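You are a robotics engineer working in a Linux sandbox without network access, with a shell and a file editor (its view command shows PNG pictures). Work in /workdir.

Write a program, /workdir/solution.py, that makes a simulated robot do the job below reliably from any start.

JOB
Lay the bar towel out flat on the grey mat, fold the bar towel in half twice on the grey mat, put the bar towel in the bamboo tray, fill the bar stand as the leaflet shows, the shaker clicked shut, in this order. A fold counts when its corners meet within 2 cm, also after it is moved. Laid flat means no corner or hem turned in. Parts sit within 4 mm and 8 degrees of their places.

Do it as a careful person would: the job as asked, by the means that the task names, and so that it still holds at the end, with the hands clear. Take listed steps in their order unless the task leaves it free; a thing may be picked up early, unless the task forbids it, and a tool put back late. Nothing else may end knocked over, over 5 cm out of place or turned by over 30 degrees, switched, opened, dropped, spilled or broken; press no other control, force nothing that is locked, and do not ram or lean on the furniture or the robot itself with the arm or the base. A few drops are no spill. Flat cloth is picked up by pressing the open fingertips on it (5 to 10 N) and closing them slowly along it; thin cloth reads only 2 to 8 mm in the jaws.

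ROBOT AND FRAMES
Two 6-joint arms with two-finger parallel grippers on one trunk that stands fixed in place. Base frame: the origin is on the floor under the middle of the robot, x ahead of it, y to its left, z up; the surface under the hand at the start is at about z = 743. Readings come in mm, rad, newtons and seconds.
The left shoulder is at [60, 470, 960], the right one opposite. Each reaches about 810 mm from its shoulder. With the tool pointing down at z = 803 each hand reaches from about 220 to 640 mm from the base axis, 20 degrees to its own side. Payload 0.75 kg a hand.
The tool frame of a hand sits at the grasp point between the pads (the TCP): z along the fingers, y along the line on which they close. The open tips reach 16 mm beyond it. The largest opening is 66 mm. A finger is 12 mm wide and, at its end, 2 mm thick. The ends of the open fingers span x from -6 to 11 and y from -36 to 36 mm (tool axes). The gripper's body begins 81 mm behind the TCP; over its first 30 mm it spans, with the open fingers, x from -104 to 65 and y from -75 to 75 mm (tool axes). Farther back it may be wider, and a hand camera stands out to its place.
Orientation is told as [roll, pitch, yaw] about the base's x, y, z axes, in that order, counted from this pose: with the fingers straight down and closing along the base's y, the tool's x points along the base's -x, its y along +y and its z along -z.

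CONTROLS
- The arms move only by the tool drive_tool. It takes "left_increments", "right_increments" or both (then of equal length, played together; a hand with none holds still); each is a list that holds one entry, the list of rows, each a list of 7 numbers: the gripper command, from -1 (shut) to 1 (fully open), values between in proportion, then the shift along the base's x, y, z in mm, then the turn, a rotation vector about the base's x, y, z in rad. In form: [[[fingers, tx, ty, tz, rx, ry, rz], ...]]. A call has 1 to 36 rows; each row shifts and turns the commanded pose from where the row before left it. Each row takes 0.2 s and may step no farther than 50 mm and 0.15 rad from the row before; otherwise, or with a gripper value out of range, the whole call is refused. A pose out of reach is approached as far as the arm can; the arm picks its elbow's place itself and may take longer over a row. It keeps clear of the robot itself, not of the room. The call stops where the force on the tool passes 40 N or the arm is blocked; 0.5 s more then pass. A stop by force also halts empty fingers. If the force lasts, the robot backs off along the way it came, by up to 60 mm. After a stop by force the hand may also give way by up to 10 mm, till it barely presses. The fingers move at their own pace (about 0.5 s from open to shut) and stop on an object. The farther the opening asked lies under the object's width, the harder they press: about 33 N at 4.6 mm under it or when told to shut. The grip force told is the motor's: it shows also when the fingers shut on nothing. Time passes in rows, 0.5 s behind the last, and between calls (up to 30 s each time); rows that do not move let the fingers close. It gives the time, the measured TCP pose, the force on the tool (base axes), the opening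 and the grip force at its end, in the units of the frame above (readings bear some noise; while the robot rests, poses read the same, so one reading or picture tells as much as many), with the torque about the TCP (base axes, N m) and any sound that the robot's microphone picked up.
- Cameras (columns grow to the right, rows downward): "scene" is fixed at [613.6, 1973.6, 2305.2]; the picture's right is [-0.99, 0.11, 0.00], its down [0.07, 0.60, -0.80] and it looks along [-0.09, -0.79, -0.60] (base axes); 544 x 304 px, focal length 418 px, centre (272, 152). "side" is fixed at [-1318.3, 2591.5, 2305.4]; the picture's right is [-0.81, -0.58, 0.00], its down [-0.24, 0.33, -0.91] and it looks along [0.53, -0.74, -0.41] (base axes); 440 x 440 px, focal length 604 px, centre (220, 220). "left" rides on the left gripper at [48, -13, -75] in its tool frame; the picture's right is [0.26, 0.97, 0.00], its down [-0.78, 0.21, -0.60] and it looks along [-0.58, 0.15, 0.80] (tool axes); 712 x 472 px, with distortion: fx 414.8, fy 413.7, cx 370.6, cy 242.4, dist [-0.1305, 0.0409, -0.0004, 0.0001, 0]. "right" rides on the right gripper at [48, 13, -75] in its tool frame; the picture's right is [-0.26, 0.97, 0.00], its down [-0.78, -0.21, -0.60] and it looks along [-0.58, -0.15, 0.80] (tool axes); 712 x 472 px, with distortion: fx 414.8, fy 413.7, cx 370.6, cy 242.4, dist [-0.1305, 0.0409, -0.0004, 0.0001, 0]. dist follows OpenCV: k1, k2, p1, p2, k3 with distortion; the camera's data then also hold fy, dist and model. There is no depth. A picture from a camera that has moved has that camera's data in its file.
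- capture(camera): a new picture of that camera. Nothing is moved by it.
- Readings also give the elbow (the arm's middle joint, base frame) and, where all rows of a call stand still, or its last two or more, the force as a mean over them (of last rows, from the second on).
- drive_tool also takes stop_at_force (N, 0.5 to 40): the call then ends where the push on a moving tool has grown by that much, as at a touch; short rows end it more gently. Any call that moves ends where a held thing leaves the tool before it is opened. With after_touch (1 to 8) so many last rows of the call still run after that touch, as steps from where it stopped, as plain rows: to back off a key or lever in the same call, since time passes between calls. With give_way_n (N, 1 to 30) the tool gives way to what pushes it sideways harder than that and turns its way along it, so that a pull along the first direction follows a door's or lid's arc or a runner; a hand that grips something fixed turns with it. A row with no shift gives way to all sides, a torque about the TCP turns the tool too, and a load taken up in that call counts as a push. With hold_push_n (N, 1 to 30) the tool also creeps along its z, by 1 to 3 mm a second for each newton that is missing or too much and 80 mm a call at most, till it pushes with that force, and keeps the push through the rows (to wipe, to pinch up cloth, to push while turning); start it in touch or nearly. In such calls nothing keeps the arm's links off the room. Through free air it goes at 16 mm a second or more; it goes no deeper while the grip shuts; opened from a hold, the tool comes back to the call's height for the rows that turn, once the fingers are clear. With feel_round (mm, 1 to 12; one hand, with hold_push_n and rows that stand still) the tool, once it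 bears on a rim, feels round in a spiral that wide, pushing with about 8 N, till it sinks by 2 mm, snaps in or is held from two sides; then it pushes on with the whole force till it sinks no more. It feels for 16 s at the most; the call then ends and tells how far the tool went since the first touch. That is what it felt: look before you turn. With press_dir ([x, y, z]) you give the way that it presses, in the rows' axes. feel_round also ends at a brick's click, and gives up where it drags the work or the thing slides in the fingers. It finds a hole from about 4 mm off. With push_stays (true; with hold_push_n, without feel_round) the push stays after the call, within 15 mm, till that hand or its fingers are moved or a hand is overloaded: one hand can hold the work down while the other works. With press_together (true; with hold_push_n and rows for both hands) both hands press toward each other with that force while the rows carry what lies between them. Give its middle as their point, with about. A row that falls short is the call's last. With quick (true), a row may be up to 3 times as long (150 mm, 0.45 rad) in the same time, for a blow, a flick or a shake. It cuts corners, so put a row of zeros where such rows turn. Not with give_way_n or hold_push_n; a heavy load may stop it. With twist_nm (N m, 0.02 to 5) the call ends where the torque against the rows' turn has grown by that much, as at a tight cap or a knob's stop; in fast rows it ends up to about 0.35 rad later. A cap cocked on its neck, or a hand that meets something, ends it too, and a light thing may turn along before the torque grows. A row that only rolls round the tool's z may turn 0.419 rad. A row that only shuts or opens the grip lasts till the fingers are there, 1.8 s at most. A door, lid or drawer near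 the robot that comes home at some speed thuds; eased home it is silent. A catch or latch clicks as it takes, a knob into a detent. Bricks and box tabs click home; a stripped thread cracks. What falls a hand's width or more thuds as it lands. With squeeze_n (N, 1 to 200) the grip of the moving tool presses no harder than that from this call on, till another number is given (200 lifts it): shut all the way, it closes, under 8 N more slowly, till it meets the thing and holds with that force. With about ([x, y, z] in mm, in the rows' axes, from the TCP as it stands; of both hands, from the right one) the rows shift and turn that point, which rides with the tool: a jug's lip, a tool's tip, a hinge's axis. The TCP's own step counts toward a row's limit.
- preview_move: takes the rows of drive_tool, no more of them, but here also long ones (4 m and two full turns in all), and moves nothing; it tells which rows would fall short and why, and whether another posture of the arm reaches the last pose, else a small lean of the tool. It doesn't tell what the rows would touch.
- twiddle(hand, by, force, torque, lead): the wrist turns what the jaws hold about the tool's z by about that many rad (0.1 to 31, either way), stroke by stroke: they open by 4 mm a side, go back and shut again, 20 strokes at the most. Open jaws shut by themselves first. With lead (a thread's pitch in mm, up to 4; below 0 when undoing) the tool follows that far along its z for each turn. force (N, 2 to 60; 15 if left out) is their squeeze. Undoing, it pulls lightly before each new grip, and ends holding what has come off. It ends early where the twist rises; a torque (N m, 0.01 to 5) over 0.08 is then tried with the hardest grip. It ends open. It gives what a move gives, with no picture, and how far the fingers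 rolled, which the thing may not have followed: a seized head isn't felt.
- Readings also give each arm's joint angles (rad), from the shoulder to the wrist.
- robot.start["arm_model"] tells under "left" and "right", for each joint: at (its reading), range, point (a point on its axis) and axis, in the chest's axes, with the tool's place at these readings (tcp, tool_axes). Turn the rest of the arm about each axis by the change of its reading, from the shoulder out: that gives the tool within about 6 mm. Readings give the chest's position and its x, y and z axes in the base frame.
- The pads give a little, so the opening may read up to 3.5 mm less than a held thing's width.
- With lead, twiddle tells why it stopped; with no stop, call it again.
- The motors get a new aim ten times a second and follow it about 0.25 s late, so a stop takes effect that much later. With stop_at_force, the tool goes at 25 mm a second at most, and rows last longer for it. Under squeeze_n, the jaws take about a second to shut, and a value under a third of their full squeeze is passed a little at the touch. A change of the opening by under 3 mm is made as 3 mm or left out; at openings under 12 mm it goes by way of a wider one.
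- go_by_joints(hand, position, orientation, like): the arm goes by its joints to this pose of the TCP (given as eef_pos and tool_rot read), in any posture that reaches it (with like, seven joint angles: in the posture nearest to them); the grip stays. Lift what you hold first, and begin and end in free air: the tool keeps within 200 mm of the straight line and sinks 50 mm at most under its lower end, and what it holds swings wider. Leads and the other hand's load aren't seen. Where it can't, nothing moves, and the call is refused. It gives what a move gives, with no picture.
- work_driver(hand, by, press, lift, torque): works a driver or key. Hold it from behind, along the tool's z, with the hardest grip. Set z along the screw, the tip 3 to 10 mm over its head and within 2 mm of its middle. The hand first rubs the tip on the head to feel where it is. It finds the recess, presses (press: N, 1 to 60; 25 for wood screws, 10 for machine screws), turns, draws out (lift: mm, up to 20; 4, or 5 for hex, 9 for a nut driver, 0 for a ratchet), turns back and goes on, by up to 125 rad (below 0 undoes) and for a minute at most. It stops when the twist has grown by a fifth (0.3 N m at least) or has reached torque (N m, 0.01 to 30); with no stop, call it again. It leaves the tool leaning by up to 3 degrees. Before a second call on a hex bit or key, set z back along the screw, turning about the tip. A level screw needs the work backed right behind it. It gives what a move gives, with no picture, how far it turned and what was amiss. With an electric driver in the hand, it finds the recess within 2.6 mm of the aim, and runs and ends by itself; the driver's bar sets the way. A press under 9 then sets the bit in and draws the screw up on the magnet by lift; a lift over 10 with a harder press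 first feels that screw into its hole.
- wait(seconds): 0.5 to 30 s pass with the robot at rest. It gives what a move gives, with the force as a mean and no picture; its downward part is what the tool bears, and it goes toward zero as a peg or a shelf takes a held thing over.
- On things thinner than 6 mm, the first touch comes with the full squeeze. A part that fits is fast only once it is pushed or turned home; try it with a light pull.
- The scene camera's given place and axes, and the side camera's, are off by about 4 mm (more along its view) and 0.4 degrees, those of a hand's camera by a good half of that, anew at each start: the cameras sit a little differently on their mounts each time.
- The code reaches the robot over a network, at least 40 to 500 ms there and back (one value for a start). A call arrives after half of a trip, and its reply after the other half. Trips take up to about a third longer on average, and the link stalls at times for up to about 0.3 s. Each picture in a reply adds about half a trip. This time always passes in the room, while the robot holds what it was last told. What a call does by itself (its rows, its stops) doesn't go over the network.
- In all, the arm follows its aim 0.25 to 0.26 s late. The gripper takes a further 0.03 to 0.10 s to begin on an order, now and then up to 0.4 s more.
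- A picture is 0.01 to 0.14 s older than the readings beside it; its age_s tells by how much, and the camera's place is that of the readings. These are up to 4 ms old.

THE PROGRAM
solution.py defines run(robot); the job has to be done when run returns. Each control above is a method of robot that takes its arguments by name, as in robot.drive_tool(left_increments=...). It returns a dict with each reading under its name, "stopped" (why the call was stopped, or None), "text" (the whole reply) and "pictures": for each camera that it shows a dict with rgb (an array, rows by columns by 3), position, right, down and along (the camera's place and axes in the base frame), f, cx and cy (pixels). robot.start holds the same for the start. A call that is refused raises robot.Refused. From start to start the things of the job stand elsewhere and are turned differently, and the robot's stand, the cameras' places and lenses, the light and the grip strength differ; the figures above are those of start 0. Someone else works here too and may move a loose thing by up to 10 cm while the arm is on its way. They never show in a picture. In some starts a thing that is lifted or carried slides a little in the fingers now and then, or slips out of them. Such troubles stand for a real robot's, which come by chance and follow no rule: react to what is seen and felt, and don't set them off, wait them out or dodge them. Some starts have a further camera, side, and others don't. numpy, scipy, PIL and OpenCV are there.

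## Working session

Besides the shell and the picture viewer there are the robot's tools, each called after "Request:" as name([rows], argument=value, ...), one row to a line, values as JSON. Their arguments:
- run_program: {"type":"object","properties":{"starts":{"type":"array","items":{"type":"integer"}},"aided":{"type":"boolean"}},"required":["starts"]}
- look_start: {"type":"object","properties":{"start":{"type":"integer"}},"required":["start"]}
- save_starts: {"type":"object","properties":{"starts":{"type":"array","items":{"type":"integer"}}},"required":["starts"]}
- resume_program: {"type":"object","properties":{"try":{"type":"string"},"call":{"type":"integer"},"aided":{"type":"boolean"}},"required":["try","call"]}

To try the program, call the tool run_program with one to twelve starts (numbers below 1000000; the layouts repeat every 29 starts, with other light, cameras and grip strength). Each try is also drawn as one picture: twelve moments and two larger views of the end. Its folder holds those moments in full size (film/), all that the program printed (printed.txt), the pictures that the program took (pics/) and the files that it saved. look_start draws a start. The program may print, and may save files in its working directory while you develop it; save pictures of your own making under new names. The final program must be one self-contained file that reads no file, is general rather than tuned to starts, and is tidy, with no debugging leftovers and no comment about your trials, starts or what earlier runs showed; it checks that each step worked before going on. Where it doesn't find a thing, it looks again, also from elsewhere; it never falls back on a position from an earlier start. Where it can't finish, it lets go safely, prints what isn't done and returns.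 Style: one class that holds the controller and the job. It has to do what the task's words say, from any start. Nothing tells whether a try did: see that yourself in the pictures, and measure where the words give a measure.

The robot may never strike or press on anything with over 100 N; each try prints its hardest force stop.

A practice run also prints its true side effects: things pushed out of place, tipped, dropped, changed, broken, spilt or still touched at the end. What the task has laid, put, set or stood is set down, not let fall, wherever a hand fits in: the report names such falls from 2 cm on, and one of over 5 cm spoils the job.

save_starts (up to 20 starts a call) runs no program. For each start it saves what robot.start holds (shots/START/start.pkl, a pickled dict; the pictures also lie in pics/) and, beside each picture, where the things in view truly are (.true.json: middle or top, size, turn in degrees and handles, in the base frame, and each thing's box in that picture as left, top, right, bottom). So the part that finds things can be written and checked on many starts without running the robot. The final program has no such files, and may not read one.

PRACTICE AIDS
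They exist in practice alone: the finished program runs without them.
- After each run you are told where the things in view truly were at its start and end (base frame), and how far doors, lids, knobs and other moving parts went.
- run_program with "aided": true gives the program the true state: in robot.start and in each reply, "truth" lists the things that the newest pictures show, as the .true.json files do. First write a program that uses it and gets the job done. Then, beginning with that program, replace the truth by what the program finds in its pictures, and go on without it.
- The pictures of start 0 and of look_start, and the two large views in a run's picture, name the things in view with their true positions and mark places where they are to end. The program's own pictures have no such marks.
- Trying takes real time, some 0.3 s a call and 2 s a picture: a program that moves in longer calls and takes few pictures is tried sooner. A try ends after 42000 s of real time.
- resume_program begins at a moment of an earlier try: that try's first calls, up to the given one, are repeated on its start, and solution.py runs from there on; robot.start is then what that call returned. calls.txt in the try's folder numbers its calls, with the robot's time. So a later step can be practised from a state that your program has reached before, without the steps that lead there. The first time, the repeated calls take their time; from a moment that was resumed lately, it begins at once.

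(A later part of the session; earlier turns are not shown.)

```bash
cd /workdir && cat src/10_arm.py src/90_main.py && cat dev/rig.py dev/towel.py dev/full.py
```

```text
class Bartender:
    """Controls the two arms and does the job."""

    def __init__(self, robot):
        self.robot = robot
        self.now = robot.start
        self.arm = {hand: self.read_arm(robot.start, hand) for hand in HANDS}
        self.error = {hand: np.zeros(len(ARM_ERROR)) for hand in HANDS}
        self.slack = {hand: np.zeros(6) for hand in HANDS}
        self.opening = {hand: FULL_OPENING for hand in HANDS}
        self.mount = {hand: self.read_mount(robot.start, hand) for hand in HANDS}
        self.finger_shadow = {}
        self.mat = None
        self.mat_yaw = 0.0
        self.dice = np.random.default_rng(0)
        self.inset = {}
        self.margins = {}
        self.last_grip = None
        self.folded = False
        self.parts = {}
        self.tray = None
        self.stand = None
        self.seated = []
        self.held = None
        self.clicks = 0
        #INIT

    # ------------------------------------------------------------------ kinematics

    @staticmethod
    def read_arm(start, hand):
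        model = start["arm_model"][hand]
        chest = np.array(start["chest position"])
        return {"at": np.array(model["at"])[JOINTS], "range": np.array(model["range"])[JOINTS],
                "points": np.array(model["point"])[JOINTS] + chest, "axes": unit(np.array(model["axis"])[JOINTS]),
                "tcp": np.array(model["tcp"]) + chest,
                "tool": Rotation.from_matrix(np.array(model["tool_axes"]).T).as_matrix()}

    @staticmethod
    def read_pose(reply, hand):
        rotation = Rotation.from_euler("xyz", reply[hand + "_tool_rot"]).as_matrix() @ FINGERS_DOWN
        return np.array(reply[hand + "_eef_pos"], float), rotation

    def read_mount(self, start, hand):
        picture = start["pictures"][hand]
        position, rotation = self.read_pose(start, hand)
        axes = Rotation.from_matrix(np.c_[picture["right"], picture["down"], picture["along"]]).as_matrix()
        return rotation.T @ (picture["position"] - position), rotation.T @ axes

    def chain(self, hand, joints):
        """The arm as its motors tell it: TCP, tool rotation, and a point and the axis of each joint."""
        arm = self.arm[hand]
        steps = turn(arm["axes"] * (joints - arm["at"])[:, None])
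        rotation, shift = np.eye(3), np.zeros(3)
        points, axes = np.empty((6, 3)), np.empty((6, 3))
        for i, step in enumerate(steps):
            points[i] = rotation @ arm["points"][i] + shift
            axes[i] = rotation @ arm["axes"][i]
            rotation = rotation @ step
            shift = points[i] - rotation @ arm["points"][i]
        return rotation @ arm["tcp"] + shift, rotation @ arm["tool"], points, axes

    def weight_torque(self, hand, joints):
        _, rotation, points, axes = self.chain(hand, joints)
        centres = np.array([points[1:3].mean(0), points[[2, 4]].mean(0), points[4] + rotation @ [10, 0, 80]])
        borne = np.array([0.8, 0.7, 0.8]) * (np.arange(6)[:, None] <= [1, 2, 5])
        lever = borne @ centres - borne.sum(1)[:, None] * points
        return 9.81e-3 * (lever[:, 0] * axes[:, 1] - lever[:, 1] * axes[:, 0])

    def invert(self, hand, pose, joints):
        """Refine joint angles at which the chain nearly takes a pose."""
        for _ in range(2):
            position, rotation, points, axes = self.chain(hand, joints)
            miss = np.r_[(pose[0] - position) / 300, turn_vector(pose[1] @ rotation.T)]
            jacobian = np.c_[np.cross(axes, position - points) / 300, axes]
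            joints = joints + np.linalg.solve(jacobian @ jacobian.T + 2e-3 * np.eye(6), jacobian @ miss)
        return joints

    def joints(self, hand):
        return self.invert(hand, self.read_pose(self.now, hand), np.array(self.now[hand + "_joint angles"])[JOINTS])

    def true_pose(self, hand, joints, error=None, torque=None):
        error = self.error[hand] if error is None else error
        torque = self.weight_torque(hand, joints) if torque is None else torque
        position, rotation, _, _ = self.chain(hand, joints + error[:6] + error[6:12] * torque)
        return position + error[12:], rotation

    def pose(self, hand):
        return self.true_pose(hand, self.joints(hand))

    def tip(self, hand):
        position, rotation = self.pose(hand)
        return position + rotation @ TIP

    def shoulder(self, hand):
        return self.arm[hand]["points"][1]

    def outward(self, hand, point):
        """Heading from a hand's shoulder to a point."""
        return bearing(np.asarray(point)[:2] - self.shoulder(hand)[:2])

    def posture(self, hand, pose, near=None):
        """Closed-form joint angles with the elbow up, and the forearm rolled least or nearest to given angles."""
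        arm = self.arm[hand]
        shoulder, elbow, wrist = arm["points"][[1, 2, 4]]
        upper, lower = norm(elbow - shoulder), norm(wrist - elbow)

        def arm_angles(span):
            length = norm(span)
            lift = np.arccos((upper ** 2 + length ** 2 - lower ** 2) / (2 * upper * length))
            bend = np.arccos((length ** 2 - upper ** 2 - lower ** 2) / (2 * upper * lower))
            return np.array([arm["axes"][0, 2] * bearing(span), np.arccos(span[2] / length) - lift, bend])

        span = pose[0] - norm(arm["tcp"] - wrist) * pose[1][:, 2] - shoulder
        if not 130 < norm(span) < upper + lower - (7 if near is None else 2):
            return None
        joints = np.r_[arm["at"][:3] + arm_angles(span) - arm_angles(wrist - shoulder), 0, 0, 0]
        _, rotation, _, axes = self.chain(hand, joints)
        frame = np.c_[axes[3], axes[4], np.cross(axes[3], axes[4])]
        m = frame.T @ pose[1] @ rotation.T @ frame
        roll, pitch, spin = np.arctan2(m[1, 0], -m[2, 0]), np.arccos(min(m[0, 0], 1)), np.arctan2(m[0, 1], m[0, 2])
        if abs(wrap(roll - (0 if near is None else near[3]))) > np.pi / 2:
            roll, pitch, spin = wrap(roll + np.pi), -pitch, wrap(spin + np.pi)
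        joints[3:] = roll, pitch, spin * np.sign(axes[3] @ axes[5])
        return joints

    def reach(self, hand, pose, near=None):
        """Joint readings at which the hand truly takes a pose, or None if it cannot with ease."""
        error = self.error[hand]
        joints = self.posture(hand, (pose[0] - error[12:], pose[1]), near)
        low, high = (self.arm[hand]["range"] + [0.1, -0.1]).T
        if joints is None or (joints < low).any() or (joints > high).any():
            return None
        exact = self.invert(hand, (pose[0] - error[12:], pose[1]), joints)
        return exact - error[:6] - error[6:12] * self.weight_torque(hand, exact)

    def in_reach(self, hand, pose, rises):
        """Whether a hand can take a pose at several heights, without a flip of its wrist between them."""
        postures = [self.reach(hand, raised(pose, rise)) for rise in rises]
        return all(joints is not None for joints in postures) and np.ptp(postures, axis=0).max() < 1

    def aloft(self, hand, point, rotation=None, spare=8.0):
        """A pose at a point in the air, tipped outward no more than it takes to get there with some reach to spare."""
        point = np.asarray(point, float)
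        outward = self.outward(hand, point)
        for tilt in np.arange(0.0, 1.3, 0.05):
            tipped = turn(tilt * compass(outward - np.pi / 2)) @ (attitude(outward) if rotation is None else rotation)
            if self.reach(hand, (point + spare * unit(point - self.shoulder(hand)), tipped)) is not None:
                break
        return point, tipped

    # ------------------------------------------------------------------ motion

    def gap(self, hand):
        return self.now[hand + "_finger_gap"]

    def force(self, hand):
        return np.array(self.now.get(hand + "_mean force", self.now[hand + "_contact_force"]))

    def drive(self, steps, openings=None, **options):
        """Send rows of (shift, turn) for one or both hands. Tells why they were stopped, if they were."""
        rows, before = {}, {hand: self.joints(hand) for hand in steps}
        for hand, step in steps.items():
            wanted = np.broadcast_to((openings or {}).get(hand, self.opening[hand]), len(step))
            rows[hand] = np.c_[np.clip(wanted / FULL_OPENING * 2 - 1, -1, 1), step]
            self.opening[hand] = float(wanted[-1])
        for first in range(0, max(map(len, rows.values())), 36):
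            batch = {hand + "_increments": [row[first:first + 36].tolist()] for hand, row in rows.items()}
            self.now = self.robot.drive_tool(**batch, **options)
            self.clicks += any(sound in str(self.now.get("heard")) for sound in ("snap", "click"))
            if self.now["stopped"]:
                break
        for hand, joints in before.items():
            moved = self.joints(hand) - joints
            self.slack[hand] = np.where(np.abs(moved) > 0.008, np.sign(moved), self.slack[hand])
        return self.now["stopped"]

    def aim_of(self, hand, joints, slack):
        """The commanded pose that holds the joints there, against their friction and the arm's weight."""
        torque = self.weight_torque(hand, joints)
        return self.chain(hand, joints + slack * (JOINT_PLAY + LOAD_PLAY * np.abs(torque)) - JOINT_GIVE * torque)[:2]

    def follow(self, tracks, openings=None, **options):
        """Lead the joints through equally long lists of angles, taking up their play on the way."""
        steps, slack = {}, dict(self.slack)
        for hand, track in tracks.items():
            last = self.joints(hand)
            aims = [self.aim_of(hand, last, slack[hand])]
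            for joints in track:
                slack[hand] = np.clip(slack[hand] + (joints - last) * 4 / JOINT_PLAY, -1, 1)
                aims.append(self.aim_of(hand, joints, slack[hand]))
                last = joints
            steps[hand] = increments(aims)
        sizes = [np.maximum(norm(step[:, :3]) / 49, norm(step[:, 3:]) / 0.147) for step in steps.values()]
        pieces = np.max(sizes, axis=0).astype(int) + 1
        stopped = self.drive({hand: np.repeat(step / pieces[:, None], pieces, axis=0) for hand, step in steps.items()},
                             {hand: np.repeat(row, pieces) for hand, row in (openings or {}).items()}, **options)
        self.slack = slack
        return stopped

    def glide(self, paths, step=35.0, **options):
        """Move hands in straight lines through equally long lists of poses, by about step each row."""
        last = {hand: self.pose(hand) for hand in paths}
        tracks = {hand: [self.joints(hand)] for hand in paths}
        for poses in zip(*paths.values()):
            legs = {hand: (pose[0] - last[hand][0], turn_vector(pose[1] @ last[hand][1].T))
                    for hand, pose in zip(paths, poses)}
            count = int(max(max(norm(shift) / step, norm(spin) / max(0.13, step / 330)) for shift, spin in legs.values())) + 1
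            for hand, (shift, spin) in legs.items():
                for part in np.arange(1, count + 1) / count:
                    pose = last[hand][0] + part * shift, turn(part * spin) @ last[hand][1]
                    joints = self.reach(hand, pose, tracks[hand][-1])
                    if joints is None and part < 1:
                        nearer = pose[0] + 12 * unit(self.shoulder(hand) - pose[0])
                        joints = self.reach(hand, (nearer, pose[1]), tracks[hand][-1])
                    if joints is None:
                        raise Trouble(f"the {hand} hand cannot reach {np.round(pose[0])}")
                    tracks[hand].append(joints)
            last = dict(zip(paths, poses))
        return self.follow({hand: track[1:] for hand, track in tracks.items()}, **options)

    def swing(self, goals):
        """Move hands through free air by evenly turning their joints, and again if a straight wrist held them up."""
        ends = {hand: self.reach(hand, pose) for hand, pose in goals.items()}
        for hand, end in ends.items():
            if end is None:
                raise Trouble(f"the {hand} hand cannot reach {np.round(goals[hand][0])}")
        for _ in range(3):
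            rows = max(max(np.abs(end - self.joints(hand)).max() / 0.14, norm(goals[hand][0] - self.pose(hand)[0]) / 40)
                       for hand, end in ends.items())
            tracks = {hand: np.linspace(self.joints(hand), end, int(rows) + 2)[1:] for hand, end in ends.items()}
            if self.follow(tracks) or "out of reach" not in self.now["text"]:
                return

    def settle(self, goals, within=1.5, tries=3):
        """Correct what the soft joints left undone."""
        for _ in range(tries):
            off = {hand: [pose] for hand, pose in goals.items() if norm(self.pose(hand)[0] - pose[0]) > within}
            if not off:
                return
            self.glide(off)

    def shift(self, hands, offset, **options):
        poses = {hand: self.pose(hand) for hand in hands}
        return self.glide({hand: [(pose[0] + offset, pose[1])] for hand, pose in poses.items()}, **options)

    def set_fingers(self, hands, opening, rows):
        for _ in range(2):
            ramps = {hand: np.linspace(self.gap(hand), opening, rows + 1)[1:] for hand in hands}
            if not self.drive({hand: np.zeros((rows, 6)) for hand in hands}, ramps):
                return

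    def pause(self, seconds):
        self.now = self.robot.wait(seconds=seconds)

    # ------------------------------------------------------------------ the job

    def clear_hands(self):
        self.set_fingers(HANDS, FULL_OPENING, 3)
        self.clear_hand()
        self.swing({hand: self.resting_pose(hand) for hand in HANDS})

    def work(self):
        undone = {"the towel is not folded and in the tray": self.put_towel_away,
                  "the bar stand is not filled": self.fill_stand}
        try:
            self.calibrate()
            self.survey_bar()
            self.find_tray()
            for message, step in list(undone.items()):
                step()
                del undone[message]
        except (Trouble, self.robot.Refused) as trouble:
            print(f"Not done: {', and '.join(undone)}, because {trouble}.")
        self.clear_hands()


def run(robot):
    Bartender(robot).work()
import os
os.environ['OMP_NUM_THREADS']='1'; os.environ['OPENBLAS_NUM_THREADS']='1'
import sys,pickle,time,traceback,re,glob
from job import *
cv2.setNumThreads(1)
np.set_printoptions(precision=1,suppress=True,linewidth=220)
def mine(b,p): return (np.array(p,float)-b.truth['grey mat']['top'])@turn(-b.mat_yaw*UP)+b.mat
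class Tap:
    def __init__(s,robot,rig): s._r=robot; s._g=rig; s.start=robot.start; s.Refused=robot.Refused
    def __getattr__(s,n):
        def f(**k):
            t=time.time(); o=getattr(s._r,n)(**k); g=s._g; g.n+=1
            if n!='capture': pickle.dump((g.n,n,k,{a:b for a,b in o.items() if a not in('truth','pictures','text')}),open('calls.pkl','ab'))
            if o.get('truth'): g.truth.update({x['name']:x for x in o['truth']})
            if n!='capture' and 'time' in o:
                hs=[h for h in HANDS if h+'_increments' in k]
                snd=[l for l in o['text'].split('\n') if re.search('sound|heard|click|thud|short|felt|feel',l)]
                print(g.n,n,{a:b for a,b in k.items() if 'incr' not in a},'t',o['time'],'real',round(time.time()-t),*[(h[0],len(k[h+'_increments'][0]),o[h+'_eef_pos'],o[h+'_contact_force'],o[h+'_finger_gap']) for h in hs],o['stopped'] or '',snd or '',file=g.calls,flush=True)
            return o
        return f
class Rig(Bartender):
    def __init__(s,robot,state=None):
        s.n=0; s.truth={x['name']:x for x in robot.start.get('truth',[])}
        s.out=open('out.txt','w'); s.calls=open('moves.txt','w'); os.makedirs('v',exist_ok=True)
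        s.start_no=int(re.search(r'start(\d+)',os.getcwd()).group(1))
        if state:
            s.__dict__.update(pickle.load(open(state,'rb'))); s.robot=Tap(robot,s); s.now=robot.start if 'left_eef_pos' in robot.start else s.now
        else: super().__init__(Tap(robot,s))
        pickle.dump((s.n,'start',{},{a:b for a,b in s.now.items() if a not in('truth','pictures','text')}),open('calls.pkl','wb'))
    def say(s,*a): print(f'[{s.n}]',*[np.round(x,2) if isinstance(x,float) else x for x in a],file=s.out,flush=True)
    def state(s): return {k:v for k,v in s.__dict__.items() if k not in('robot','out','calls')}
    def mark(s,name):
        pickle.dump(s.state(),open(f'state_{s.n}_{name}.pkl','wb')); s.say('MARK',name,'t',s.now.get('time'))
    def look(s,hand):
        v=super().look(hand); w={k:x for k,x in v.items() if k!='rgb'}; w['png']=cv2.imencode('.jpg',v['rgb'][...,::-1],[1,97,cv2.IMWRITE_JPEG_SAMPLING_FACTOR,cv2.IMWRITE_JPEG_SAMPLING_FACTOR_444])[1]; w['truth']=dict(s.truth)
        pickle.dump(w,open(f'v/{s.n:04d}_{hand}.pkl','wb')); v['n']=s.n; return v
    def corners(s): return mine(s,s.truth['bar towel']['own_corners'])
    def tw(s):
        t=s.truth.get('bar towel')
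        if t: s.say('   TRUE',np.round(s.corners()-s.mat).astype(int).tolist(),t['lies_open'],t['top_z'],{k:v for k,v in t.items() if k not in('name','centre','corners','own_corners','lies_open','top_z','box')} or '')
def loadv(f):
    v=pickle.load(open(f,'rb')); v['rgb']=cv2.imdecode(v['png'],1)[...,::-1].copy(); v['file']=f; v['n']=int(os.path.basename(f)[:4]); return v
class Off(Bartender):
    def __init__(s,f):
        if os.path.isdir(f): f=sorted(glob.glob(f+'/state_*.pkl'),key=os.path.getmtime)[-1]
        s.__dict__.update(pickle.load(open(f,'rb')))
    def say(s,*a): print(*a)
    def tw(s): pass
    def mark(s,n): pass
def _tr(s,name): return [t for n,t in s.truth.items() if n.endswith(name)][0]
def _foot(s,name):
    t=_tr(s,name); return mine(s,t['centre'])-PROFILES[name][-1,0]/2*UP
def _off(s,name,foot):
    try: return foot-_foot(s,name)
    except Exception: return ''
for c in (Rig,Off): c.tr=_tr; c.foot=_foot; c.off=_off
def calls(d):
    f=open(d+'/calls.pkl','rb'); o=[]
    while True:
        try: o.append(pickle.load(f))
        except EOFError: return o
Off.corners=Rig.corners
import sys; sys.path.insert(0,'/workdir/dev')
from ex import *
import job
job.TOWEL_TRIES=1; job.SPREAD_TRIES=7
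def main(b):
    b.calibrate(); b.say(b.survey_bar()); b.find_tray(); b.mark('cal')
    try: b.put_towel_away(); b.say('DONE')
    except Trouble as e: b.say('TOWEL FAILED',e)
run=go(main)
import sys; sys.path.insert(0,'/workdir/dev')
from ex import *
import job
job.TOWEL_TRIES=3; job.SPREAD_TRIES=10
def main(b):
    b.calibrate(); b.say(b.survey_bar()); b.find_tray(); b.mark('cal')
    try: b.put_towel_away(); b.say('DONE')
    except Trouble as e: b.say('TOWEL FAILED',e)
    b.mark('bar'); b.fill_stand(); b.say('BAR DONE'); b.clear_hands()
run=go(main)
```

```bash
cd /workdir && cat tools/pleat.py && python3 tools/pleat.py '119_*' && python3 tools/pleat.py '101_*' && python3 tools/pleat.py '097_*' && python3 tools/pleat.py '092_*'
```

```text
# pleat.py GLOB.. : fold-1 pinch: stops, true offset from the middle line, and lengths of top/bottom layer from the fingers
import sys; sys.path[:0]=['/workdir/dev']
from rig import *
for d in sorted(sum((glob.glob('/workdir/runs/'+g) for g in sys.argv[1:]),[])):
    b=Off(d); C=calls(d); L=open(d+'/out.txt').read().split('\n'); T=None
    TT=lambda l:np.array(eval(l[l.index('[['):l.index(']]')+2]),float)+b.mat
    for i,l in enumerate(L):
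        if 'TRUE' in l: T=TT(l)
        if 'MARK flat' in l:
            n=int(l[1:l.index(']')]); j=next((j for j in range(i,i+6) if 'MARK f1' in L[j]),None)
            if not j: continue
            m=int(L[j][1:L[j].index(']')]); t=TT(L[j+1]); cs=[c for c in C if n<c[0]<=m]
            P=[c for c in cs if 'hold_push_n' in c[2]]; s=''
            for h in HANDS:
                nr,fr=[int(((T-T.mean(0))@[a,SIDE[h],0]).argmax()) for a in(-1,1)]
                b.now=P[0][3]; off=(b.tip(h)-T[fr])@unit(T[fr]-T[nr])+137; ins=-SIDE[h]*(b.tip(h)-(T[fr]+T[nr])/2)[1]
                b.now=cs[-3][3]; s+=' %s off%3.0f in%3.0f g%.1f top%4.0f bot%4.0f |'%(h[0],off,ins,b.gap(h),t[fr,0]-b.tip(h)[0],t[nr,0]-b.tip(h)[0])
            print('%-8s'%d[14:].replace('start',''),s,[(c[3]['stopped'].split('(')[1][0],round(c[3]['right_finger_gap'])) for c in P if c[3]['stopped']] or '')
119_203   l off  1 in 20 g2.9 top 114 bot 110 | r off -3 in 31 g2.0 top 129 bot  93 | [('l', 24), ('l', 24)]
119_204   l off  2 in 23 g2.5 top 121 bot 118 | r off -1 in 29 g2.5 top 118 bot 117 | 
119_205   l off -3 in 14 g2.7 top 120 bot 120 | r off  1 in 29 g2.5 top 115 bot 119 | [('l', 19)]
119_206   l off -5 in 24 g2.6 top 119 bot 118 | r off -5 in 28 g2.0 top 123 bot 120 | [('l', 34)]
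119_207   l off -1 in 18 g2.4 top 120 bot 118 | r off -0 in 31 g2.0 top 120 bot 118 | 
119_208   l off  8 in 26 g2.9 top 118 bot 118 | r off  3 in 27 g2.0 top 122 bot 120 | 
119_209   l off  3 in 24 g2.4 top 120 bot 113 | r off -1 in 23 g2.4 top 120 bot 118 | 
119_210   l off  2 in 23 g2.7 top 122 bot 119 | r off -0 in 25 g2.7 top 119 bot 119 | [('r', 46), ('l', 46)]
119_211   l off  3 in 23 g2.5 top 120 bot  85 | r off -1 in 30 g2.6 top 120 bot  86 | 
119_212   l off  4 in 20 g2.6 top 121 bot 120 | r off 10 in 28 g2.6 top 112 bot 118 | 
119_213   l off  1 in 20 g2.5 top 121 bot 120 | r off -2 in 26 g2.3 top 119 bot 118 | [('l', 30)]
119_214   l off -0 in 22 g2.6 top 116 bot 112 | r off -2 in 31 g1.8 top 132 bot  16 | [('l', 43)]
101_155   l off -3 in 22 g2.8 top 123 bot 121 | r off -4 in 25 g2.6 top 114 bot  95 | [('l', 42), ('r', 19), ('r', 18)]
101_158   l off  2 in 19 g2.5 top 121 bot 119 | r off  1 in 31 g2.3 top 120 bot 119 | 
101_159   l off  2 in 25 g2.2 top 116 bot 118 | r off -1 in 27 g2.5 top 123 bot 120 | 
101_174   l off -1 in 19 g2.6 top 120 bot 119 | r off  2 in 28 g3.2 top 113 bot  94 | 
101_179   l off -4 in 23 g2.9 top 120 bot 119 | r off  2 in 30 g2.5 top 121 bot 120 | [('l', 44), ('r', 32), ('r', 20)]
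101_180   l off -4 in 18 g3.0 top 121 bot 121 | r off  1 in 29 g2.6 top 116 bot 116 | [('l', 39), ('l', 35)]
101_182   l off  1 in 18 g2.5 top 119 bot 116 | r off  2 in 21 g2.8 top 115 bot 115 | 
101_189   l off  3 in 24 g2.9 top 121 bot 120 | r off  2 in 26 g2.3 top 118 bot 117 | 
101_192   l off  3 in 27 g2.7 top 121 bot 118 | r off -0 in 30 g2.7 top 123 bot 121 | [('l', 19)]
097_126   l off  3 in 14 g2.8 top 121 bot 117 | r off  6 in 30 g2.8 top 117 bot 118 | 
097_127   l off -1 in 19 g2.2 top 122 bot 119 | r off -2 in 30 g1.9 top 123 bot 122 | [('l', 32)]
097_128   l off  5 in 19 g2.7 top 120 bot 104 | r off  2 in 30 g2.7 top 119 bot 121 | 
097_129   l off  5 in 23 g2.3 top 106 bot 118 | r off  1 in 27 g2.3 top 118 bot 118 | [('r', 26)]
097_130   l off  5 in 22 g2.4 top 119 bot 121 | r off  5 in 32 g1.9 top 120 bot 118 | 
097_131   l off -1 in 22 g2.5 top 120 bot 118 | r off  1 in 21 g2.3 top 116 bot 117 | 
097_132   l off  1 in 24 g2.5 top 122 bot 118 | r off  1 in 29 g2.5 top 122 bot 121 | 
097_133   l off  1 in 20 g2.5 top 120 bot 119 | r off  0 in 30 g2.2 top 117 bot 118 | 
097_134   l off  6 in 23 g2.6 top 116 bot 119 | r off  0 in 20 g2.6 top 120 bot 116 | 
097_135   l off -3 in 24 g2.0 top 121 bot 116 | r off -1 in 30 g2.0 top 121 bot 122 | [('r', 43)]
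097_135   l off 12 in 15 g2.6 top 107 bot 116 | r off  0 in 23 g2.0 top 118 bot 119 | [('r', 39)]
097_145   l off  0 in 22 g2.6 top 122 bot 120 | r off  0 in 29 g2.6 top 120 bot 120 | [('l', 30)]
097_146   l off  0 in 16 g2.2 top 118 bot 117 | r off  1 in 30 g2.2 top 121 bot 118 | [('l', 19)]
092_105   l off -3 in 16 g3.0 top 121 bot 122 | r off  1 in 29 g2.0 top 120 bot 119 | 
092_106   l off  3 in 12 g2.4 top 118 bot 111 | r off  2 in 25 g1.9 top 120 bot 122 | 
092_116   l off -1 in 17 g2.2 top 121 bot 117 | r off -1 in 30 g1.9 top 121 bot 121 | [('l', 21)]
092_117   l off -1 in 17 g2.3 top 121 bot 119 | r off  2 in 32 g2.6 top 120 bot 120 | 
092_118   l off -1 in 15 g2.5 top 119 bot 118 | r off -3 in 32 g1.8 top 138 bot 101 | [('l', 22)]
092_118   l off  0 in 15 g2.5 top 121 bot 113 | r off -1 in 28 g2.2 top 121 bot 120 | 
092_119   l off  1 in 15 g2.8 top 120 bot 115 | r off -1 in 31 g2.5 top 120 bot 120 | 
092_120   l off -4 in 15 g2.9 top 123 bot 120 | r off -1 in 29 g2.1 top 119 bot 119 | 
092_121   l off -3 in 14 g2.4 top 119 bot 113 | r off  1 in 28 g2.1 top 119 bot 120 | [('l', 12)]
092_122   l off -4 in 16 g3.0 top 122 bot 120 | r off -0 in 31 g2.7 top 119 bot 120 | 
092_123   l off -2 in 17 g2.2 top 120 bot 116 | r off -1 in 30 g1.8 top 121 bot 119 | [('l', 22)]
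092_124   l off  0 in 14 g3.0 top  96 bot 119 | r off -2 in 31 g2.7 top 123 bot 121 | 
092_124   l off  1 in 15 g3.0 top 119 bot 117 | r off -1 in 21 g1.9 top 115 bot 117 | 
092_125   l off  1 in 17 g2.3 top 122 bot 120 | r off  1 in 30 g2.0 top 120 bot 118 | 
```

```bash
cd /workdir && cat src/05_funcs.py | sed -n 1,140p; cat dev/shear.py; sed -n 1,40p dev/ex.py
```

```text
class Trouble(Exception):
    """A step of the job cannot be carried out."""


def norm(v):
    return np.linalg.norm(v, axis=-1)


def unit(v):
    v = np.asarray(v, float)
    return v / np.maximum(np.linalg.norm(v, axis=-1, keepdims=True), 1e-12)


def turn(vector):
    return Rotation.from_rotvec(vector).as_matrix()


def turn_vector(matrix):
    return Rotation.from_matrix(matrix).as_rotvec()


def wrap(angle):
    return (angle + np.pi) % (2 * np.pi) - np.pi


def bearing(v):
    return np.arctan2(v[1], v[0])


def compass(angle):
    return np.stack([np.cos(angle), np.sin(angle), np.zeros_like(angle)], axis=-1)


def at_height(point, z):
    return np.array([point[0], point[1], z], float)


def attitude(heading, lean=0.0, spin=0.0):
    """Tool rotation with the fingers swung by lean from straight down toward heading, then spun about them."""
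    return turn(heading * UP) @ turn([0.0, -lean, 0.0]) @ FINGERS_DOWN @ turn(-spin * UP)


def increments(poses):
    """Rows of shift and turn that lead through poses."""
    return np.array([np.r_[b[0] - a[0], turn_vector(b[1] @ a[1].T)] for a, b in zip(poses, poses[1:])])


def pressing(force):
    """The options of a move during which the tool presses down."""
    return {"hold_push_n": force, "press_dir": [0, 0, -1]}


def sample(image, pixels):
    """Interpolated values of a one-channel image at (column, row) places of any shape."""
    return ndimage.map_coordinates(image, [pixels[..., 1], pixels[..., 0]], order=1, mode="nearest")


def soften(residuals, scale):
    """Residuals under a Cauchy loss, so that outliers weigh little in a least-squares fit."""
    return np.sign(residuals) * scale * np.sqrt(np.log1p((residuals / scale) ** 2))


def correlation(a, b):
    return unit((a - a.mean()).ravel()) @ unit((b - b.mean()).ravel())


def lens_rays(view, pixels):
    """Rays through pixels, in the camera's axes."""
    pixels = np.asarray(pixels, float).reshape(-1, 1, 2)
    if not len(pixels):
        return np.zeros((0, 3))
    matrix = np.array([[view["f"], 0, view["cx"]], [0, view["fy"], view["cy"]], [0, 0, 1]])
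    flat = cv2.undistortPointsIter(pixels, matrix, np.asarray(view["dist"]), None, None, (3, 20, 1e-6))
    return np.c_[flat.reshape(-1, 2), np.ones(len(pixels))]


def rays(view, pixels):
    return unit(lens_rays(view, pixels) @ view["axes"].T)


def on_level(view, pixels, z):
    """Where the rays through pixels meet the level plane at height z."""
    ray = rays(view, pixels)
    return view["eye"] + ray * ((z - view["eye"][2]) / np.minimum(ray[:, 2], -1e-3))[:, None]


def project(view, points):
    """Pixels of points; those behind the camera or far beside its view land well outside the picture."""
    local = (np.asarray(points, float) - view["eye"]) @ view["axes"]
    flat = np.clip(local[..., :2] / np.maximum(local[..., 2:], 1e-3), -3, 3)
    x, y = flat[..., 0], flat[..., 1]
    k1, k2, p1, p2, k3 = view["dist"]
    r2 = x * x + y * y
    radial = 1 + r2 * (k1 + r2 * (k2 + r2 * k3))
    u = x * radial + 2 * p1 * x * y + p2 * (r2 + 2 * x * x)
    v = y * radial + p1 * (r2 + 2 * y * y) + 2 * p2 * x * y
    return np.stack([view["f"] * u + view["cx"], view["fy"] * v + view["cy"]], axis=-1)


def in_picture(view, pixels, margin=4):
    size = np.array(view["rgb"].shape[1::-1])
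    return ((pixels >= margin) & (pixels < size - margin)).all(axis=-1)


def meet(origins, directions):
    """The point nearest to several rays, and its largest distance from them."""
    across = np.eye(3) - np.einsum("ni,nj->nij", directions, directions)
    point = np.linalg.lstsq(across.sum(0), np.einsum("nij,nj->i", across, origins), rcond=None)[0]
    return point, norm(np.einsum("nij,nj->ni", across, point - np.asarray(origins))).max()


def disc(radius):
    return cv2.getStructuringElement(cv2.MORPH_ELLIPSE, (2 * radius + 1, 2 * radius + 1))


def grow(mask, radius):
    """Dilate a mask, or erode it for a negative radius."""
    change = cv2.dilate if radius > 0 else cv2.erode
    return change(mask.astype(np.uint8), disc(abs(radius))) > 0


def magenta(rgb):
    """How far a colour lies from green: high for the towel, near zero for greys, low for wood, lowest for gold."""
    image = np.log(cv2.GaussianBlur(rgb.astype(np.float32), (0, 0), 0.8) + 15)
    return image[..., 0] + image[..., 2] - 2 * image[..., 1]


def chart(view, image, z):
    """A picture redrawn on the level plane at height z, indexed by x and y in mm from CHART_ORIGIN."""
    x, y = np.mgrid[:CHART_SIZE[0] // 4, :CHART_SIZE[1] // 4] * 4 + 1.5
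    pixels = project(view, np.dstack([x, y, np.full(x.shape, z)]) + CHART_ORIGIN).astype(np.float32)
    return cv2.remap(image.astype(np.float32), cv2.resize(pixels, CHART_SIZE[::-1]), None, cv2.INTER_LINEAR)


def on_chart(image, points):
    return sample(image.astype(np.float32, copy=False), (np.asarray(points) - CHART_ORIGIN)[..., 1::-1])


import sys; sys.path.insert(0,'/workdir/dev')
from ex import *
import job
V=eval(open('/workdir/dev/variants.txt').read())
def main(b):
    job.SHEAR=V[runno()]; b.come_down=lambda *a:0; b.mark=lambda n:0; b.opening=dict.fromkeys(HANDS,52)
    c={'point':b.mat+0,'score':1,'margin':15.3}
    b.fold_lengthwise({'axes':np.eye(3),'middle':b.towel_place()},{w:{h:c for h in HANDS} for w in(1,-1)})
    b.slide_to_middle(); b.square_grip(); b.look('right'); b.tw()
run=go(main,'/workdir/runs/092_start124/state_170_flat.pkl')
from rig import *
def go(main,state=None):
    def run(robot):
        b=Rig(robot,state(robot) if callable(state) else state)
        try: main(b)
        except Exception: b.say(traceback.format_exc()[-700:])
        b.mark('end')
    return run
def st(run,name):
    def f(robot):
        s=int(re.search(r'start(\d+)',os.getcwd()).group(1))
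        return sorted(glob.glob(f'/workdir/runs/{run}_start{s}/state_*_{name}.pkl'))[-1]
    return f
def overview(b,hands=HANDS):
    g={}
    for h in hands:
        R=attitude(-SIDE[h]*1.57,0.0)
        p=b.mat+[-70,SIDE[h]*310,340]
        while b.reach(h,(p,R)) is None: p=p+[0,SIDE[h]*8,-3]
        g[h]=(p,R)
    b.opening={h:66 for h in HANDS}
    b.swing(g)
    vs=[b.see_towel(b.look(h)) for h in hands]; b.tw(); return vs
def tc(b): return b.corners()
def down(b,h,p,heading=None):
    heading=b.outward(h,p) if heading is None else heading
    q,R=b.touch_pose(h,at_height(p,744),heading)
    b.swing({h:(q+60*UP,R)}); b.glide({h:[(q+4*UP,R)]},25)
def hold(b,h,p,n=14):
    b.opening[h]=40; down(b,h,p); b.drive({h:np.zeros((4,6))},hold_push_n=n,press_dir=[0,0,-1],push_stays=True)
def wipe(b,h,p,q,n=2,w=0):
    b.opening[h]=w; down(b,h,p); b.drive({h:np.zeros((3,6))},hold_push_n=n,press_dir=[0,0,-1])
    e,R=b.touch_pose(h,at_height(q,b.tip(h)[2]),b.outward(h,q))
    b.glide({h:[(e,R)]},15,hold_push_n=n,press_dir=[0,0,-1]); b.say('wiped',b.tip(h)-q,b.force(h)); b.shift([h],50*UP)
def spread(b,hands,w,n=4):
    ramp=np.r_[[0]*4,np.arange(8,w,8),w,w]
    b.drive({h:np.zeros((len(ramp),6)) for h in hands},{h:ramp for h in hands},hold_push_n=n,press_dir=[0,0,-1])
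def closeups(b,idx):
    cs=tc(b)
    for h,i in idx: b.look_at(h,cs[i],b.outward(h,cs[i]),200)
```

```bash
cd /workdir && cat tools/tips.py && python3 tools/tips.py '119_*' && python3 tools/tips.py '092_*' && python3 tools/tips.py '097_*'
```

```text
# tips.py GLOB.. : every inspection of a laid towel: per corner (nl nr fl fr) true index, score, true shortfall along diagonal, z
import sys,re,glob,numpy as np
for d in sorted(sum((glob.glob('/workdir/runs/'+g) for g in sys.argv[1:]),[])):
    L=open(d+'/out.txt').read().split('\n'); T=None
    def TT(l): return np.array(eval(l[l.index('[['):l.index(']]')+2]),float)
    for i,l in enumerate(L):
        if 'TRUE' in l: T=TT(l)
        if 'flat?' in l and T is not None:
            sc=eval(l.split('?')[1].rsplit(' ',1)[0]); off=float(l.split()[-1])
            if off>40: continue
            m=T.mean(0); idx=[int(((T-m)@[a,b,0]).argmax()) for a in(-1,1) for b in(1,-1)]
            def short(k):
                o=[j for j in range(4) if j!=k]; P=T[:,:2]; opp=(k+2)%4; p=P[(k+1)%4]+P[(k+3)%4]-P[opp]; u=(p-P[opp]); u/=np.linalg.norm(u); return 463.6-np.linalg.norm(P[k]-P[opp])
            s='%-8s%4s '%(d[15:].replace('start',''),l[1:l.index(']')])+' '.join('c%d:%3d z%-2d'%(k,c,T[k,2]) for k,c in zip(idx,sc))+' dg02 %2d dg13 %2d'%(short(0),short(1))
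            if 'MARK flat' in L[i+1]:
                j=next((j for j in range(i,len(L)) if 'MARK f1' in L[j]),None)
                if j: t=TT(next(x for x in L[j:] if 'TRUE' in x)); s+=' F1 L%s R%s'%((t[idx[2]]-t[idx[0]])[:2].astype(int).tolist(),(t[idx[3]]-t[idx[1]])[:2].astype(int).tolist())
            print(s)
19_203   132 c1: 83 z1  c2:-10 z1  c0: 82 z1  c3: 82 z1  dg02 19 dg13  8
19_203   164 c0: 80 z3  c3: 75 z3  c1: 77 z2  c2: 79 z3  dg02  0 dg13  1 F1 L[4, -3] R[36, 5]
19_204   122 c1: 76 z1  c2: 75 z1  c0: 86 z1  c3: 84 z1  dg02 11 dg13  4 F1 L[3, 1] R[1, 0]
19_205   137 c1: 71 z11 c2:  8 z13 c0: 85 z1  c3: 88 z1  dg02  8 dg13 15 F1 L[0, 4] R[-4, 5]
19_206   123 c1: 49 z17 c2: 14 z9  c0: 81 z1  c3: 83 z1  dg02 16 dg13  7
19_206   184 c0: 60 z2  c3: 78 z1  c1: 80 z1  c2: 71 z5  dg02  2 dg13  5
19_206   216 c1: 82 z8  c2: 63 z7  c0: 85 z4  c3: 81 z1  dg02  3 dg13  0 F1 L[1, 0] R[3, 1]
19_207   122 c1: 82 z1  c2: 73 z13 c0: 86 z1  c3: 79 z1  dg02  8 dg13  8 F1 L[2, 3] R[2, 4]
19_208   208 c2: 60 z2  c1: 81 z3  c3: 81 z1  c0: 77 z8  dg02  7 dg13  2
19_208   239 c3: 60 z4  c0: 61 z7  c2: 77 z1  c1: 79 z1  dg02  8 dg13  0 F1 L[0, -3] R[2, 1]
19_209   123 c1: 80 z4  c2: 70 z11 c0: 83 z1  c3: 80 z1  dg02 12 dg13  1 F1 L[7, 2] R[2, 0]
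19_210   270 c2: 75 z1  c1: 72 z5  c3: 86 z1  c0: 80 z1  dg02  0 dg13 13 F1 L[3, -2] R[0, 1]
19_211   174 c1: 81 z1  c2: 75 z1  c0: 83 z1  c3: 81 z1  dg02  2 dg13  0 F1 L[35, 1] R[34, 0]
19_212   136 c1: 82 z-2 c2: 74 z7  c0: 85 z8  c3: 83 z1  dg02  4 dg13  4
19_212   168 c0: 70 z1  c3: -1 z19 c1: 82 z1  c2: 83 z1  dg02  0 dg13 31
19_212   200 c1:-18 z17 c2: 85 z4  c0: 87 z5  c3: 80 z1  dg02  4 dg13 32
19_212   232 c0: -9 z1  c3: 22 z23 c1: 70 z1  c2: 82 z1  dg02  9 dg13 29
19_212   335 c1: 72 z11 c2: 74 z13 c0: 80 z1  c3: 65 z23 dg02 14 dg13 12 F1 L[1, 4] R[-6, 9]
19_213   121 c1: 88 z4  c2: 61 z8  c0: 83 z3  c3: 80 z2  dg02  7 dg13  0 F1 L[1, 2] R[1, 5]
19_214   130 c1:  9 z13 c2:-33 z5  c0: 81 z1  c3: 78 z1  dg02  3 dg13 10
19_214   162 c0: 80 z2  c3: 76 z6  c1: 83 z1  c2: 86 z1  dg02 -2 dg13  0 F1 L[4, 4] R[116, -38]
92_105   128 c1: 83 z1  c2: 84 z1  c0: 81 z1  c3: 78 z1  dg02  0 dg13  3 F1 L[-1, 3] R[1, 3]
92_106   121 c1:  7 z8  c2: 80 z1  c0: 88 z3  c3: 84 z1  dg02  8 dg13 15 F1 L[7, 3] R[-2, -4]
92_116   122 c1: 84 z3  c2: 85 z1  c0: 78 z1  c3: 79 z1  dg02 -1 dg13  0 F1 L[4, -2] R[0, -1]
92_117   127 c1: 84 z2  c2: 83 z1  c0: 82 z1  c3: 82 z1  dg02  4 dg13  0 F1 L[2, 0] R[0, 1]
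92_118   121 c1: 84 z1  c2: 85 z1  c0: 85 z1  c3: 80 z1  dg02  0 dg13 -1 F1 L[1, 9] R[37, 12]
92_118   285 c0: 65 z18 c3: 80 z0  c1: 82 z11 c2: 82 z5  dg02 34 dg13 37
92_118   317 c1: 87 z1  c2: 84 z1  c0: 81 z1  c3: 86 z10 dg02  0 dg13  5 F1 L[8, 0] R[1, 4]
92_119   161 c3: 76 z2  c0: 82 z1  c2: 82 z1  c1: 85 z1  dg02  1 dg13  3 F1 L[5, -4] R[0, 0]
92_120   122 c1: 84 z2  c2: 52 z2  c0: 82 z1  c3: 82 z1  dg02  8 dg13  3 F1 L[3, 2] R[0, -1]
92_121   151 c1: 43 z1  c2: 83 z1  c0: 80 z4  c3: 82 z1  dg02  4 dg13  9 F1 L[6, 2] R[-1, 0]
92_122   196 c3: 83 z9  c0: 76 z1  c2: 83 z4  c1: 84 z1  dg02  4 dg13  0 F1 L[2, -3] R[-1, -2]
92_123   121 c1: 87 z1  c2: 64 z1  c0: 83 z1  c3: 85 z1  dg02  6 dg13  0 F1 L[4, -1] R[2, -2]
92_124   170 c3: 81 z3  c0: 87 z2  c2: 83 z11 c1: 86 z1  dg02  8 dg13 -3 F1 L[-23, 3] R[2, 5]
92_124   412 c0: 79 z6  c3: 23 z9  c1: 87 z1  c2: 72 z21 dg02  8 dg13 19 F1 L[2, -3] R[-2, -1]
92_125   143 c1: 84 z1  c2: 84 z1  c0: 79 z1  c3: 80 z1  dg02  2 dg13 -1 F1 L[2, -1] R[2, 0]
97_126   131 c1: 70 z3  c2: 45 z3  c0: 84 z1  c3: 81 z1  dg02 10 dg13 20 F1 L[4, 4] R[-1, 0]
97_127   122 c1: 82 z3  c2: 61 z5  c0: 87 z1  c3: 81 z1  dg02  6 dg13  2 F1 L[3, 0] R[1, -2]
97_128   194 c1: 31 z1  c2: 84 z3  c0: 81 z1  c3: 78 z4  dg02 -2 dg13 13 F1 L[16, 18] R[-2, 3]
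97_129   280 c1: 35 z10 c2: 74 z1  c0: 89 z1  c3: 82 z9  dg02  1 dg13 27
97_129   311 c0: 81 z1  c3: 87 z0  c1: 80 z1  c2: 80 z1  dg02 -2 dg13  8 F1 L[-12, -14] R[0, -2]
97_130   299 c3: 85 z1  c0: 87 z1  c2: 81 z1  c1: 83 z1  dg02  2 dg13  1 F1 L[-2, -2] R[2, 1]
97_131   192 c0: 81 z1  c3: 16 z8  c1: 84 z9  c2: 83 z15 dg02 58 dg13 44
97_131   333 c1: 83 z1  c2: 73 z8  c0: 77 z1  c3: 42 z3  dg02  7 dg13  9 F1 L[2, -3] R[-1, 7]
97_132   140 c1: 87 z5  c2: 79 z6  c0: 84 z1  c3: 81 z1  dg02 -3 dg13  3 F1 L[4, 1] R[1, 5]
97_133   134 c1: 83 z1  c2: 84 z1  c0: 84 z4  c3: 79 z1  dg02  0 dg13 -2 F1 L[1, -2] R[-1, -2]
97_134   123 c1: 41 z9  c2: 85 z1  c0: 85 z1  c3: 82 z1  dg02  3 dg13 12
97_134   155 c0: 19 z6  c3: 89 z3  c1: 80 z1  c2: 81 z1  dg02 -2 dg13 17
97_134   187 c1:-21 z16 c2: 79 z1  c0: 80 z1  c3: 84 z1  dg02 -4 dg13 27
97_134   229 c0: 80 z5  c3: 66 z6  c1: 72 z1  c2: 82 z1  dg02  9 dg13 14
97_134   261 c1: -7 z11 c2: 71 z1  c0: 84 z1  c3: 65 z3  dg02  9 dg13 25
97_134   293 c0: 80 z2  c3:-17 z13 c1: 83 z1  c2: 80 z4  dg02  2 dg13 21
97_134   346 c2: 78 z1  c1: 70 z-2 c3: 75 z13 c0: 84 z4  dg02  2 dg13 25 F1 L[-3, -9] R[4, -8]
97_135   122 c1: 82 z3  c2: 82 z1  c0: 82 z1  c3: 84 z1  dg02  0 dg13  0 F1 L[5, -2] R[-1, -2]
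97_135   816 c2: 12 z11 c1: 71 z16 c3: -4 z19 c0: 77 z2  dg02  0 dg13 37
97_135   858 c3:  2 z9  c0:  3 z8  c2: 79 z12 c1: 81 z1  dg02 31 dg13 44
97_135   889 c2: 84 z5  c1: 82 z7  c3:-100 z19 c0: 78 z4  dg02 -1 dg13 23 F1 L[-9, -22] R[-1, -3]
97_145   122 c1: 82 z1  c2: 82 z1  c0: 81 z1  c3: 82 z1  dg02  8 dg13  0 F1 L[2, -5] R[0, -5]
97_146   122 c1: 85 z3  c2: 58 z13 c0: 87 z1  c3: 81 z1  dg02 18 dg13  6 F1 L[1, 6] R[3, -2]
```

```bash
cd /workdir && sed -n 140,262p src/05_funcs.py; python3 tools/ov.py 119 | cut -c1-230
```

```text
def chart_points(cells, z):
    return np.c_[cells, np.full(len(cells), z)] + CHART_ORIGIN


def largest_patch(mask):
    labels, count = ndimage.label(mask)
    return labels == 1 + np.bincount(labels.ravel())[1:].argmax() if count else mask


def fit_line(points):
    """Middle and direction (from the first point toward the last) of a line through points, and their scatter."""
    middle = points.mean(0)
    _, spread, axes = np.linalg.svd(points - middle, full_matrices=False)
    return middle, axes[0] * np.sign(axes[0] @ (points[-1] - points[0]) + 1e-9), spread[1] / np.sqrt(len(points))


def outline(mask, z):
    """Points 1 mm apart, anticlockwise around a patch of the chart."""
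    contour = max(cv2.findContours(mask.astype(np.uint8), cv2.RETR_EXTERNAL, cv2.CHAIN_APPROX_NONE)[0], key=len)
    cells = ndimage.gaussian_filter1d(contour[:, 0, ::-1].astype(float), 1.5, axis=0, mode="wrap")
    length = np.r_[0, np.cumsum(norm(np.diff(cells, axis=0)))]
    return chart_points(np.column_stack([np.interp(np.arange(length[-1]), length, column) for column in cells.T]), z)


def rectangle(points):
    """Middle, axes (nearest to the base's) and size of a patch that is about rectangular."""
    angle = np.radians(cv2.minAreaRect(points[:, :2].astype(np.float32))[2])
    axes = turn(wrap(4 * angle) / 4 * UP)
    low, high = np.percentile(points @ axes, [2, 98], axis=0)
    return axes @ (low + high) / 2, axes, (high - low)[:2] / 0.96


def depth_in(profile, points):
    """How far points lie inside a round part, given in the part's own axes; negative outside."""
    heights, radii = profile.T
    inward = np.interp(points[..., 2], heights, radii) - norm(points[..., :2])
    level = np.minimum(points[..., 2] - heights[0], heights[-1] - points[..., 2])
    return np.where(np.maximum(inward, level) < 0, -np.hypot(inward, level), np.minimum(inward, level))


def hidden_by(profile, eye, points, behind=False):
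    """Whether a round part lies on the lines of sight before points, or also behind them; all in the part's axes."""
    way = unit(points - eye)
    size = profile[-1, 0] / 2 + 20
    lengths = (way @ (profile[-1, 0] / 2 * UP - eye))[:, None] + np.linspace(-size, size, 50)
    inside = depth_in(profile, eye + lengths[..., None] * way[:, None]) > 0.3
    return (inside & (behind | (lengths < norm(points - eye)[:, None]))).any(1)


def ring(height, radius):
    """Points about 4 mm apart on a level circle, and its tangents there."""
    angles = np.linspace(0, 2 * np.pi, int(1.6 * radius), endpoint=False)
    return radius * compass(angles) + height * UP, compass(angles + np.pi / 2)


def silhouette(profile, eye):
    """Points and tangents of a round part's outline and top rim as seen from an eye, in the part's axes."""
    pieces = [ring(*vertex) for vertex in profile[::-1]]
    for (z0, r0), (z1, r1) in zip(profile, profile[1:]):
        cosine = (r0 + (r1 - r0) / (z1 - z0) * (eye[2] - z0)) / norm(eye[:2])
        for way in (1, -1) if abs(cosine) < 1 else ():
            out = compass(bearing(eye) + way * np.arccos(cosine))
            line = np.linspace(r0 * out + z0 * UP, r1 * out + z1 * UP, int((z1 - z0) / 5) + 2)
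            pieces.append((line, np.tile(unit(line[1] - line[0]), (len(line), 1))))
    points, tangents = map(np.concatenate, zip(*pieces))
    keep = ~hidden_by(profile, eye, points, True) | (points[:, 2] == min(profile[-1, 0], eye[2]))
    return points[keep], tangents[keep]


def hand_shape(opening):
    """Points on the fingers and on the front faces of the gripper's body and cameras, in the tool frame."""
    points = []
    for z in np.linspace(-81, 16, 15):
        low, high, thick = (np.interp(z, [-55, -12, 16], ends) for ends in ([-30, -12, -2], [30, 14, 9], [22, 13, 3]))
        points += [(x, side * (opening / 2 + y), z) for x in np.linspace(low, high, 5) for y in (1.6 - z / 10, thick)
                   for side in (1, -1)]
    for low, high, half, z in ((-28, 28, 75, -81), (35, 68, 35, -72), (-110, -40, 25, -100)):
        points += [(x, y, z) for x in np.linspace(low, high, 6) for y in np.linspace(-half, half, half // 6 + 1)]
    return np.array(points)


def placed(pose, points):
    return pose[0] + points @ pose[1].T


def raised(pose, height):
    return pose[0] + height * UP, pose[1]


def lowest_tip(lean):
    """The point in the tool frame with which leaning fingers touch a level surface."""
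    return TIP + [np.clip(25 * lean, -5, 5), 0, 0]


def slanted(tip, roll, spin=0.0, lean=0.0, yaw=0.0, opening=0.0):
    """A pose with the fingers swung to the left by roll and ahead by lean, and the lower fingertip at a point.

    Without spin the fingers close along y, with a quarter turn along x.
    """
    rotation = turn(yaw * UP) @ turn([roll, 0, 0]) @ attitude(0.0, lean, -spin)
    return tip - rotation @ (TIP - [0, opening / 2, 0]), rotation


def slow_closing(opening):
    return np.r_[[opening] * 6, np.arange(opening - 7, 5, -7), 0, 0]


def edge_pose(point, inward, rotation, thickness, opening):
    """A pose with the inner fingertip at a point on cloth of some thickness, and the outer one down on the mat."""
    roll = min(thickness / max(opening, 14), EDGE_ROLL)
    rolled = turn(roll * np.cross(inward, UP)) @ rotation
    tip = at_height(point, MAT_Z) + max(opening, 10) / 2 * (roll * UP - inward)
    return tip - rolled @ lowest_tip(-rotation[2, 0]), rolled


def grip_pose(name, foot, heading, lean):
    rotation = attitude(heading, lean)
    return foot + GRIPS[name][0] * UP - rotation @ PAD, rotation


def grip_width(name):
    return 2 * np.interp(GRIPS[name][0] + 3, *PROFILES[name].T)
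203 72:A30 t394 W1 L L 164:FLAT(0.99) 192:d367[1,3] 197:d361[-1,4] 204:d34[8,24] 204!of folded towel falls short! TOWEL FAILED
204 72:A30 t398 W1 L 122:FLAT(0.97) 148:d377[1,4] 153:d367[1,3] 160:d10[-1,5] 179:d12[-2,8] DONE
205 72:A30 t415 t395 t409 W1 L 137:FLAT(0.96) 164:d374[0,5] 169:d364[1,4] 176:d16[-1,2] 195:d6[-2,2] DONE
206 72:A30 t396 W1 L L L 216:FLAT(0.98) 243:d372[-1,3] 248:d363[1,4] 255:d8[-2,4] 274:d12[-1,6] DONE
207 72:A30 t388 W1 L 122:FLAT(0.98) 148:d374[2,4] 153:d364[1,3] 160:d15[-3,6] 179:d6[-1,2] DONE
208 72:A42 t188 84!end in an open corner! 97:A30 t372 W1 L L L L 239:FLAT(0.97) 265:d375[-1,5] 270:d362[-1,7] 277:d8[-1,2] 296:d24[-9,11] DONE
209 72:A30 t404 W1 L 123:FLAT(0.96) 149:d374[1,4] 154:d369[1,5] 161:d12[-2,7] 180:d10[-3,3] DONE
210 72:A30 t398 W1 L 120:A46 t203 132!end in an open corner! 145:A30 t255 156!end in an open corner! 169:A30 t351 180!end in an open corner! 193:A30 t433 t423 t421 t437 t415 W-1 L 270:FLAT(0.97) 298:d376[0,3] 303:d365[-1,3] 310:d2
211 72:A42 t290 84!end in an open corner! 97:A30 t354 t334 t350 t398 t345 W-1 L 174:FLAT(0.98) 200:d375[-1,3] 205:d366[-1,4] 212:d43[-3,4] 231:d42[-2,4] DONE
212 72:A30 t340 t349 t393 W1 L L L L L 261:A46 t330 274!end in an open corner! 287:A30 t422 W-1 L 335:FLAT(0.98) 361:d374[1,3] 366:d369[1,5] 373:d7[-3,10] 392:d4[-5,0] DONE
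213 72:A30 t394 W-1 L 121:FLAT(0.98) 148:d372[0,3] 153:d362[0,4] 160:d8[-2,4] 179:d3[-4,2] DONE
214 72:A30 t394 t403 W1 L L 162:FLAT(1.0) 190!folded towel do not meet! TOWEL FAILED
```

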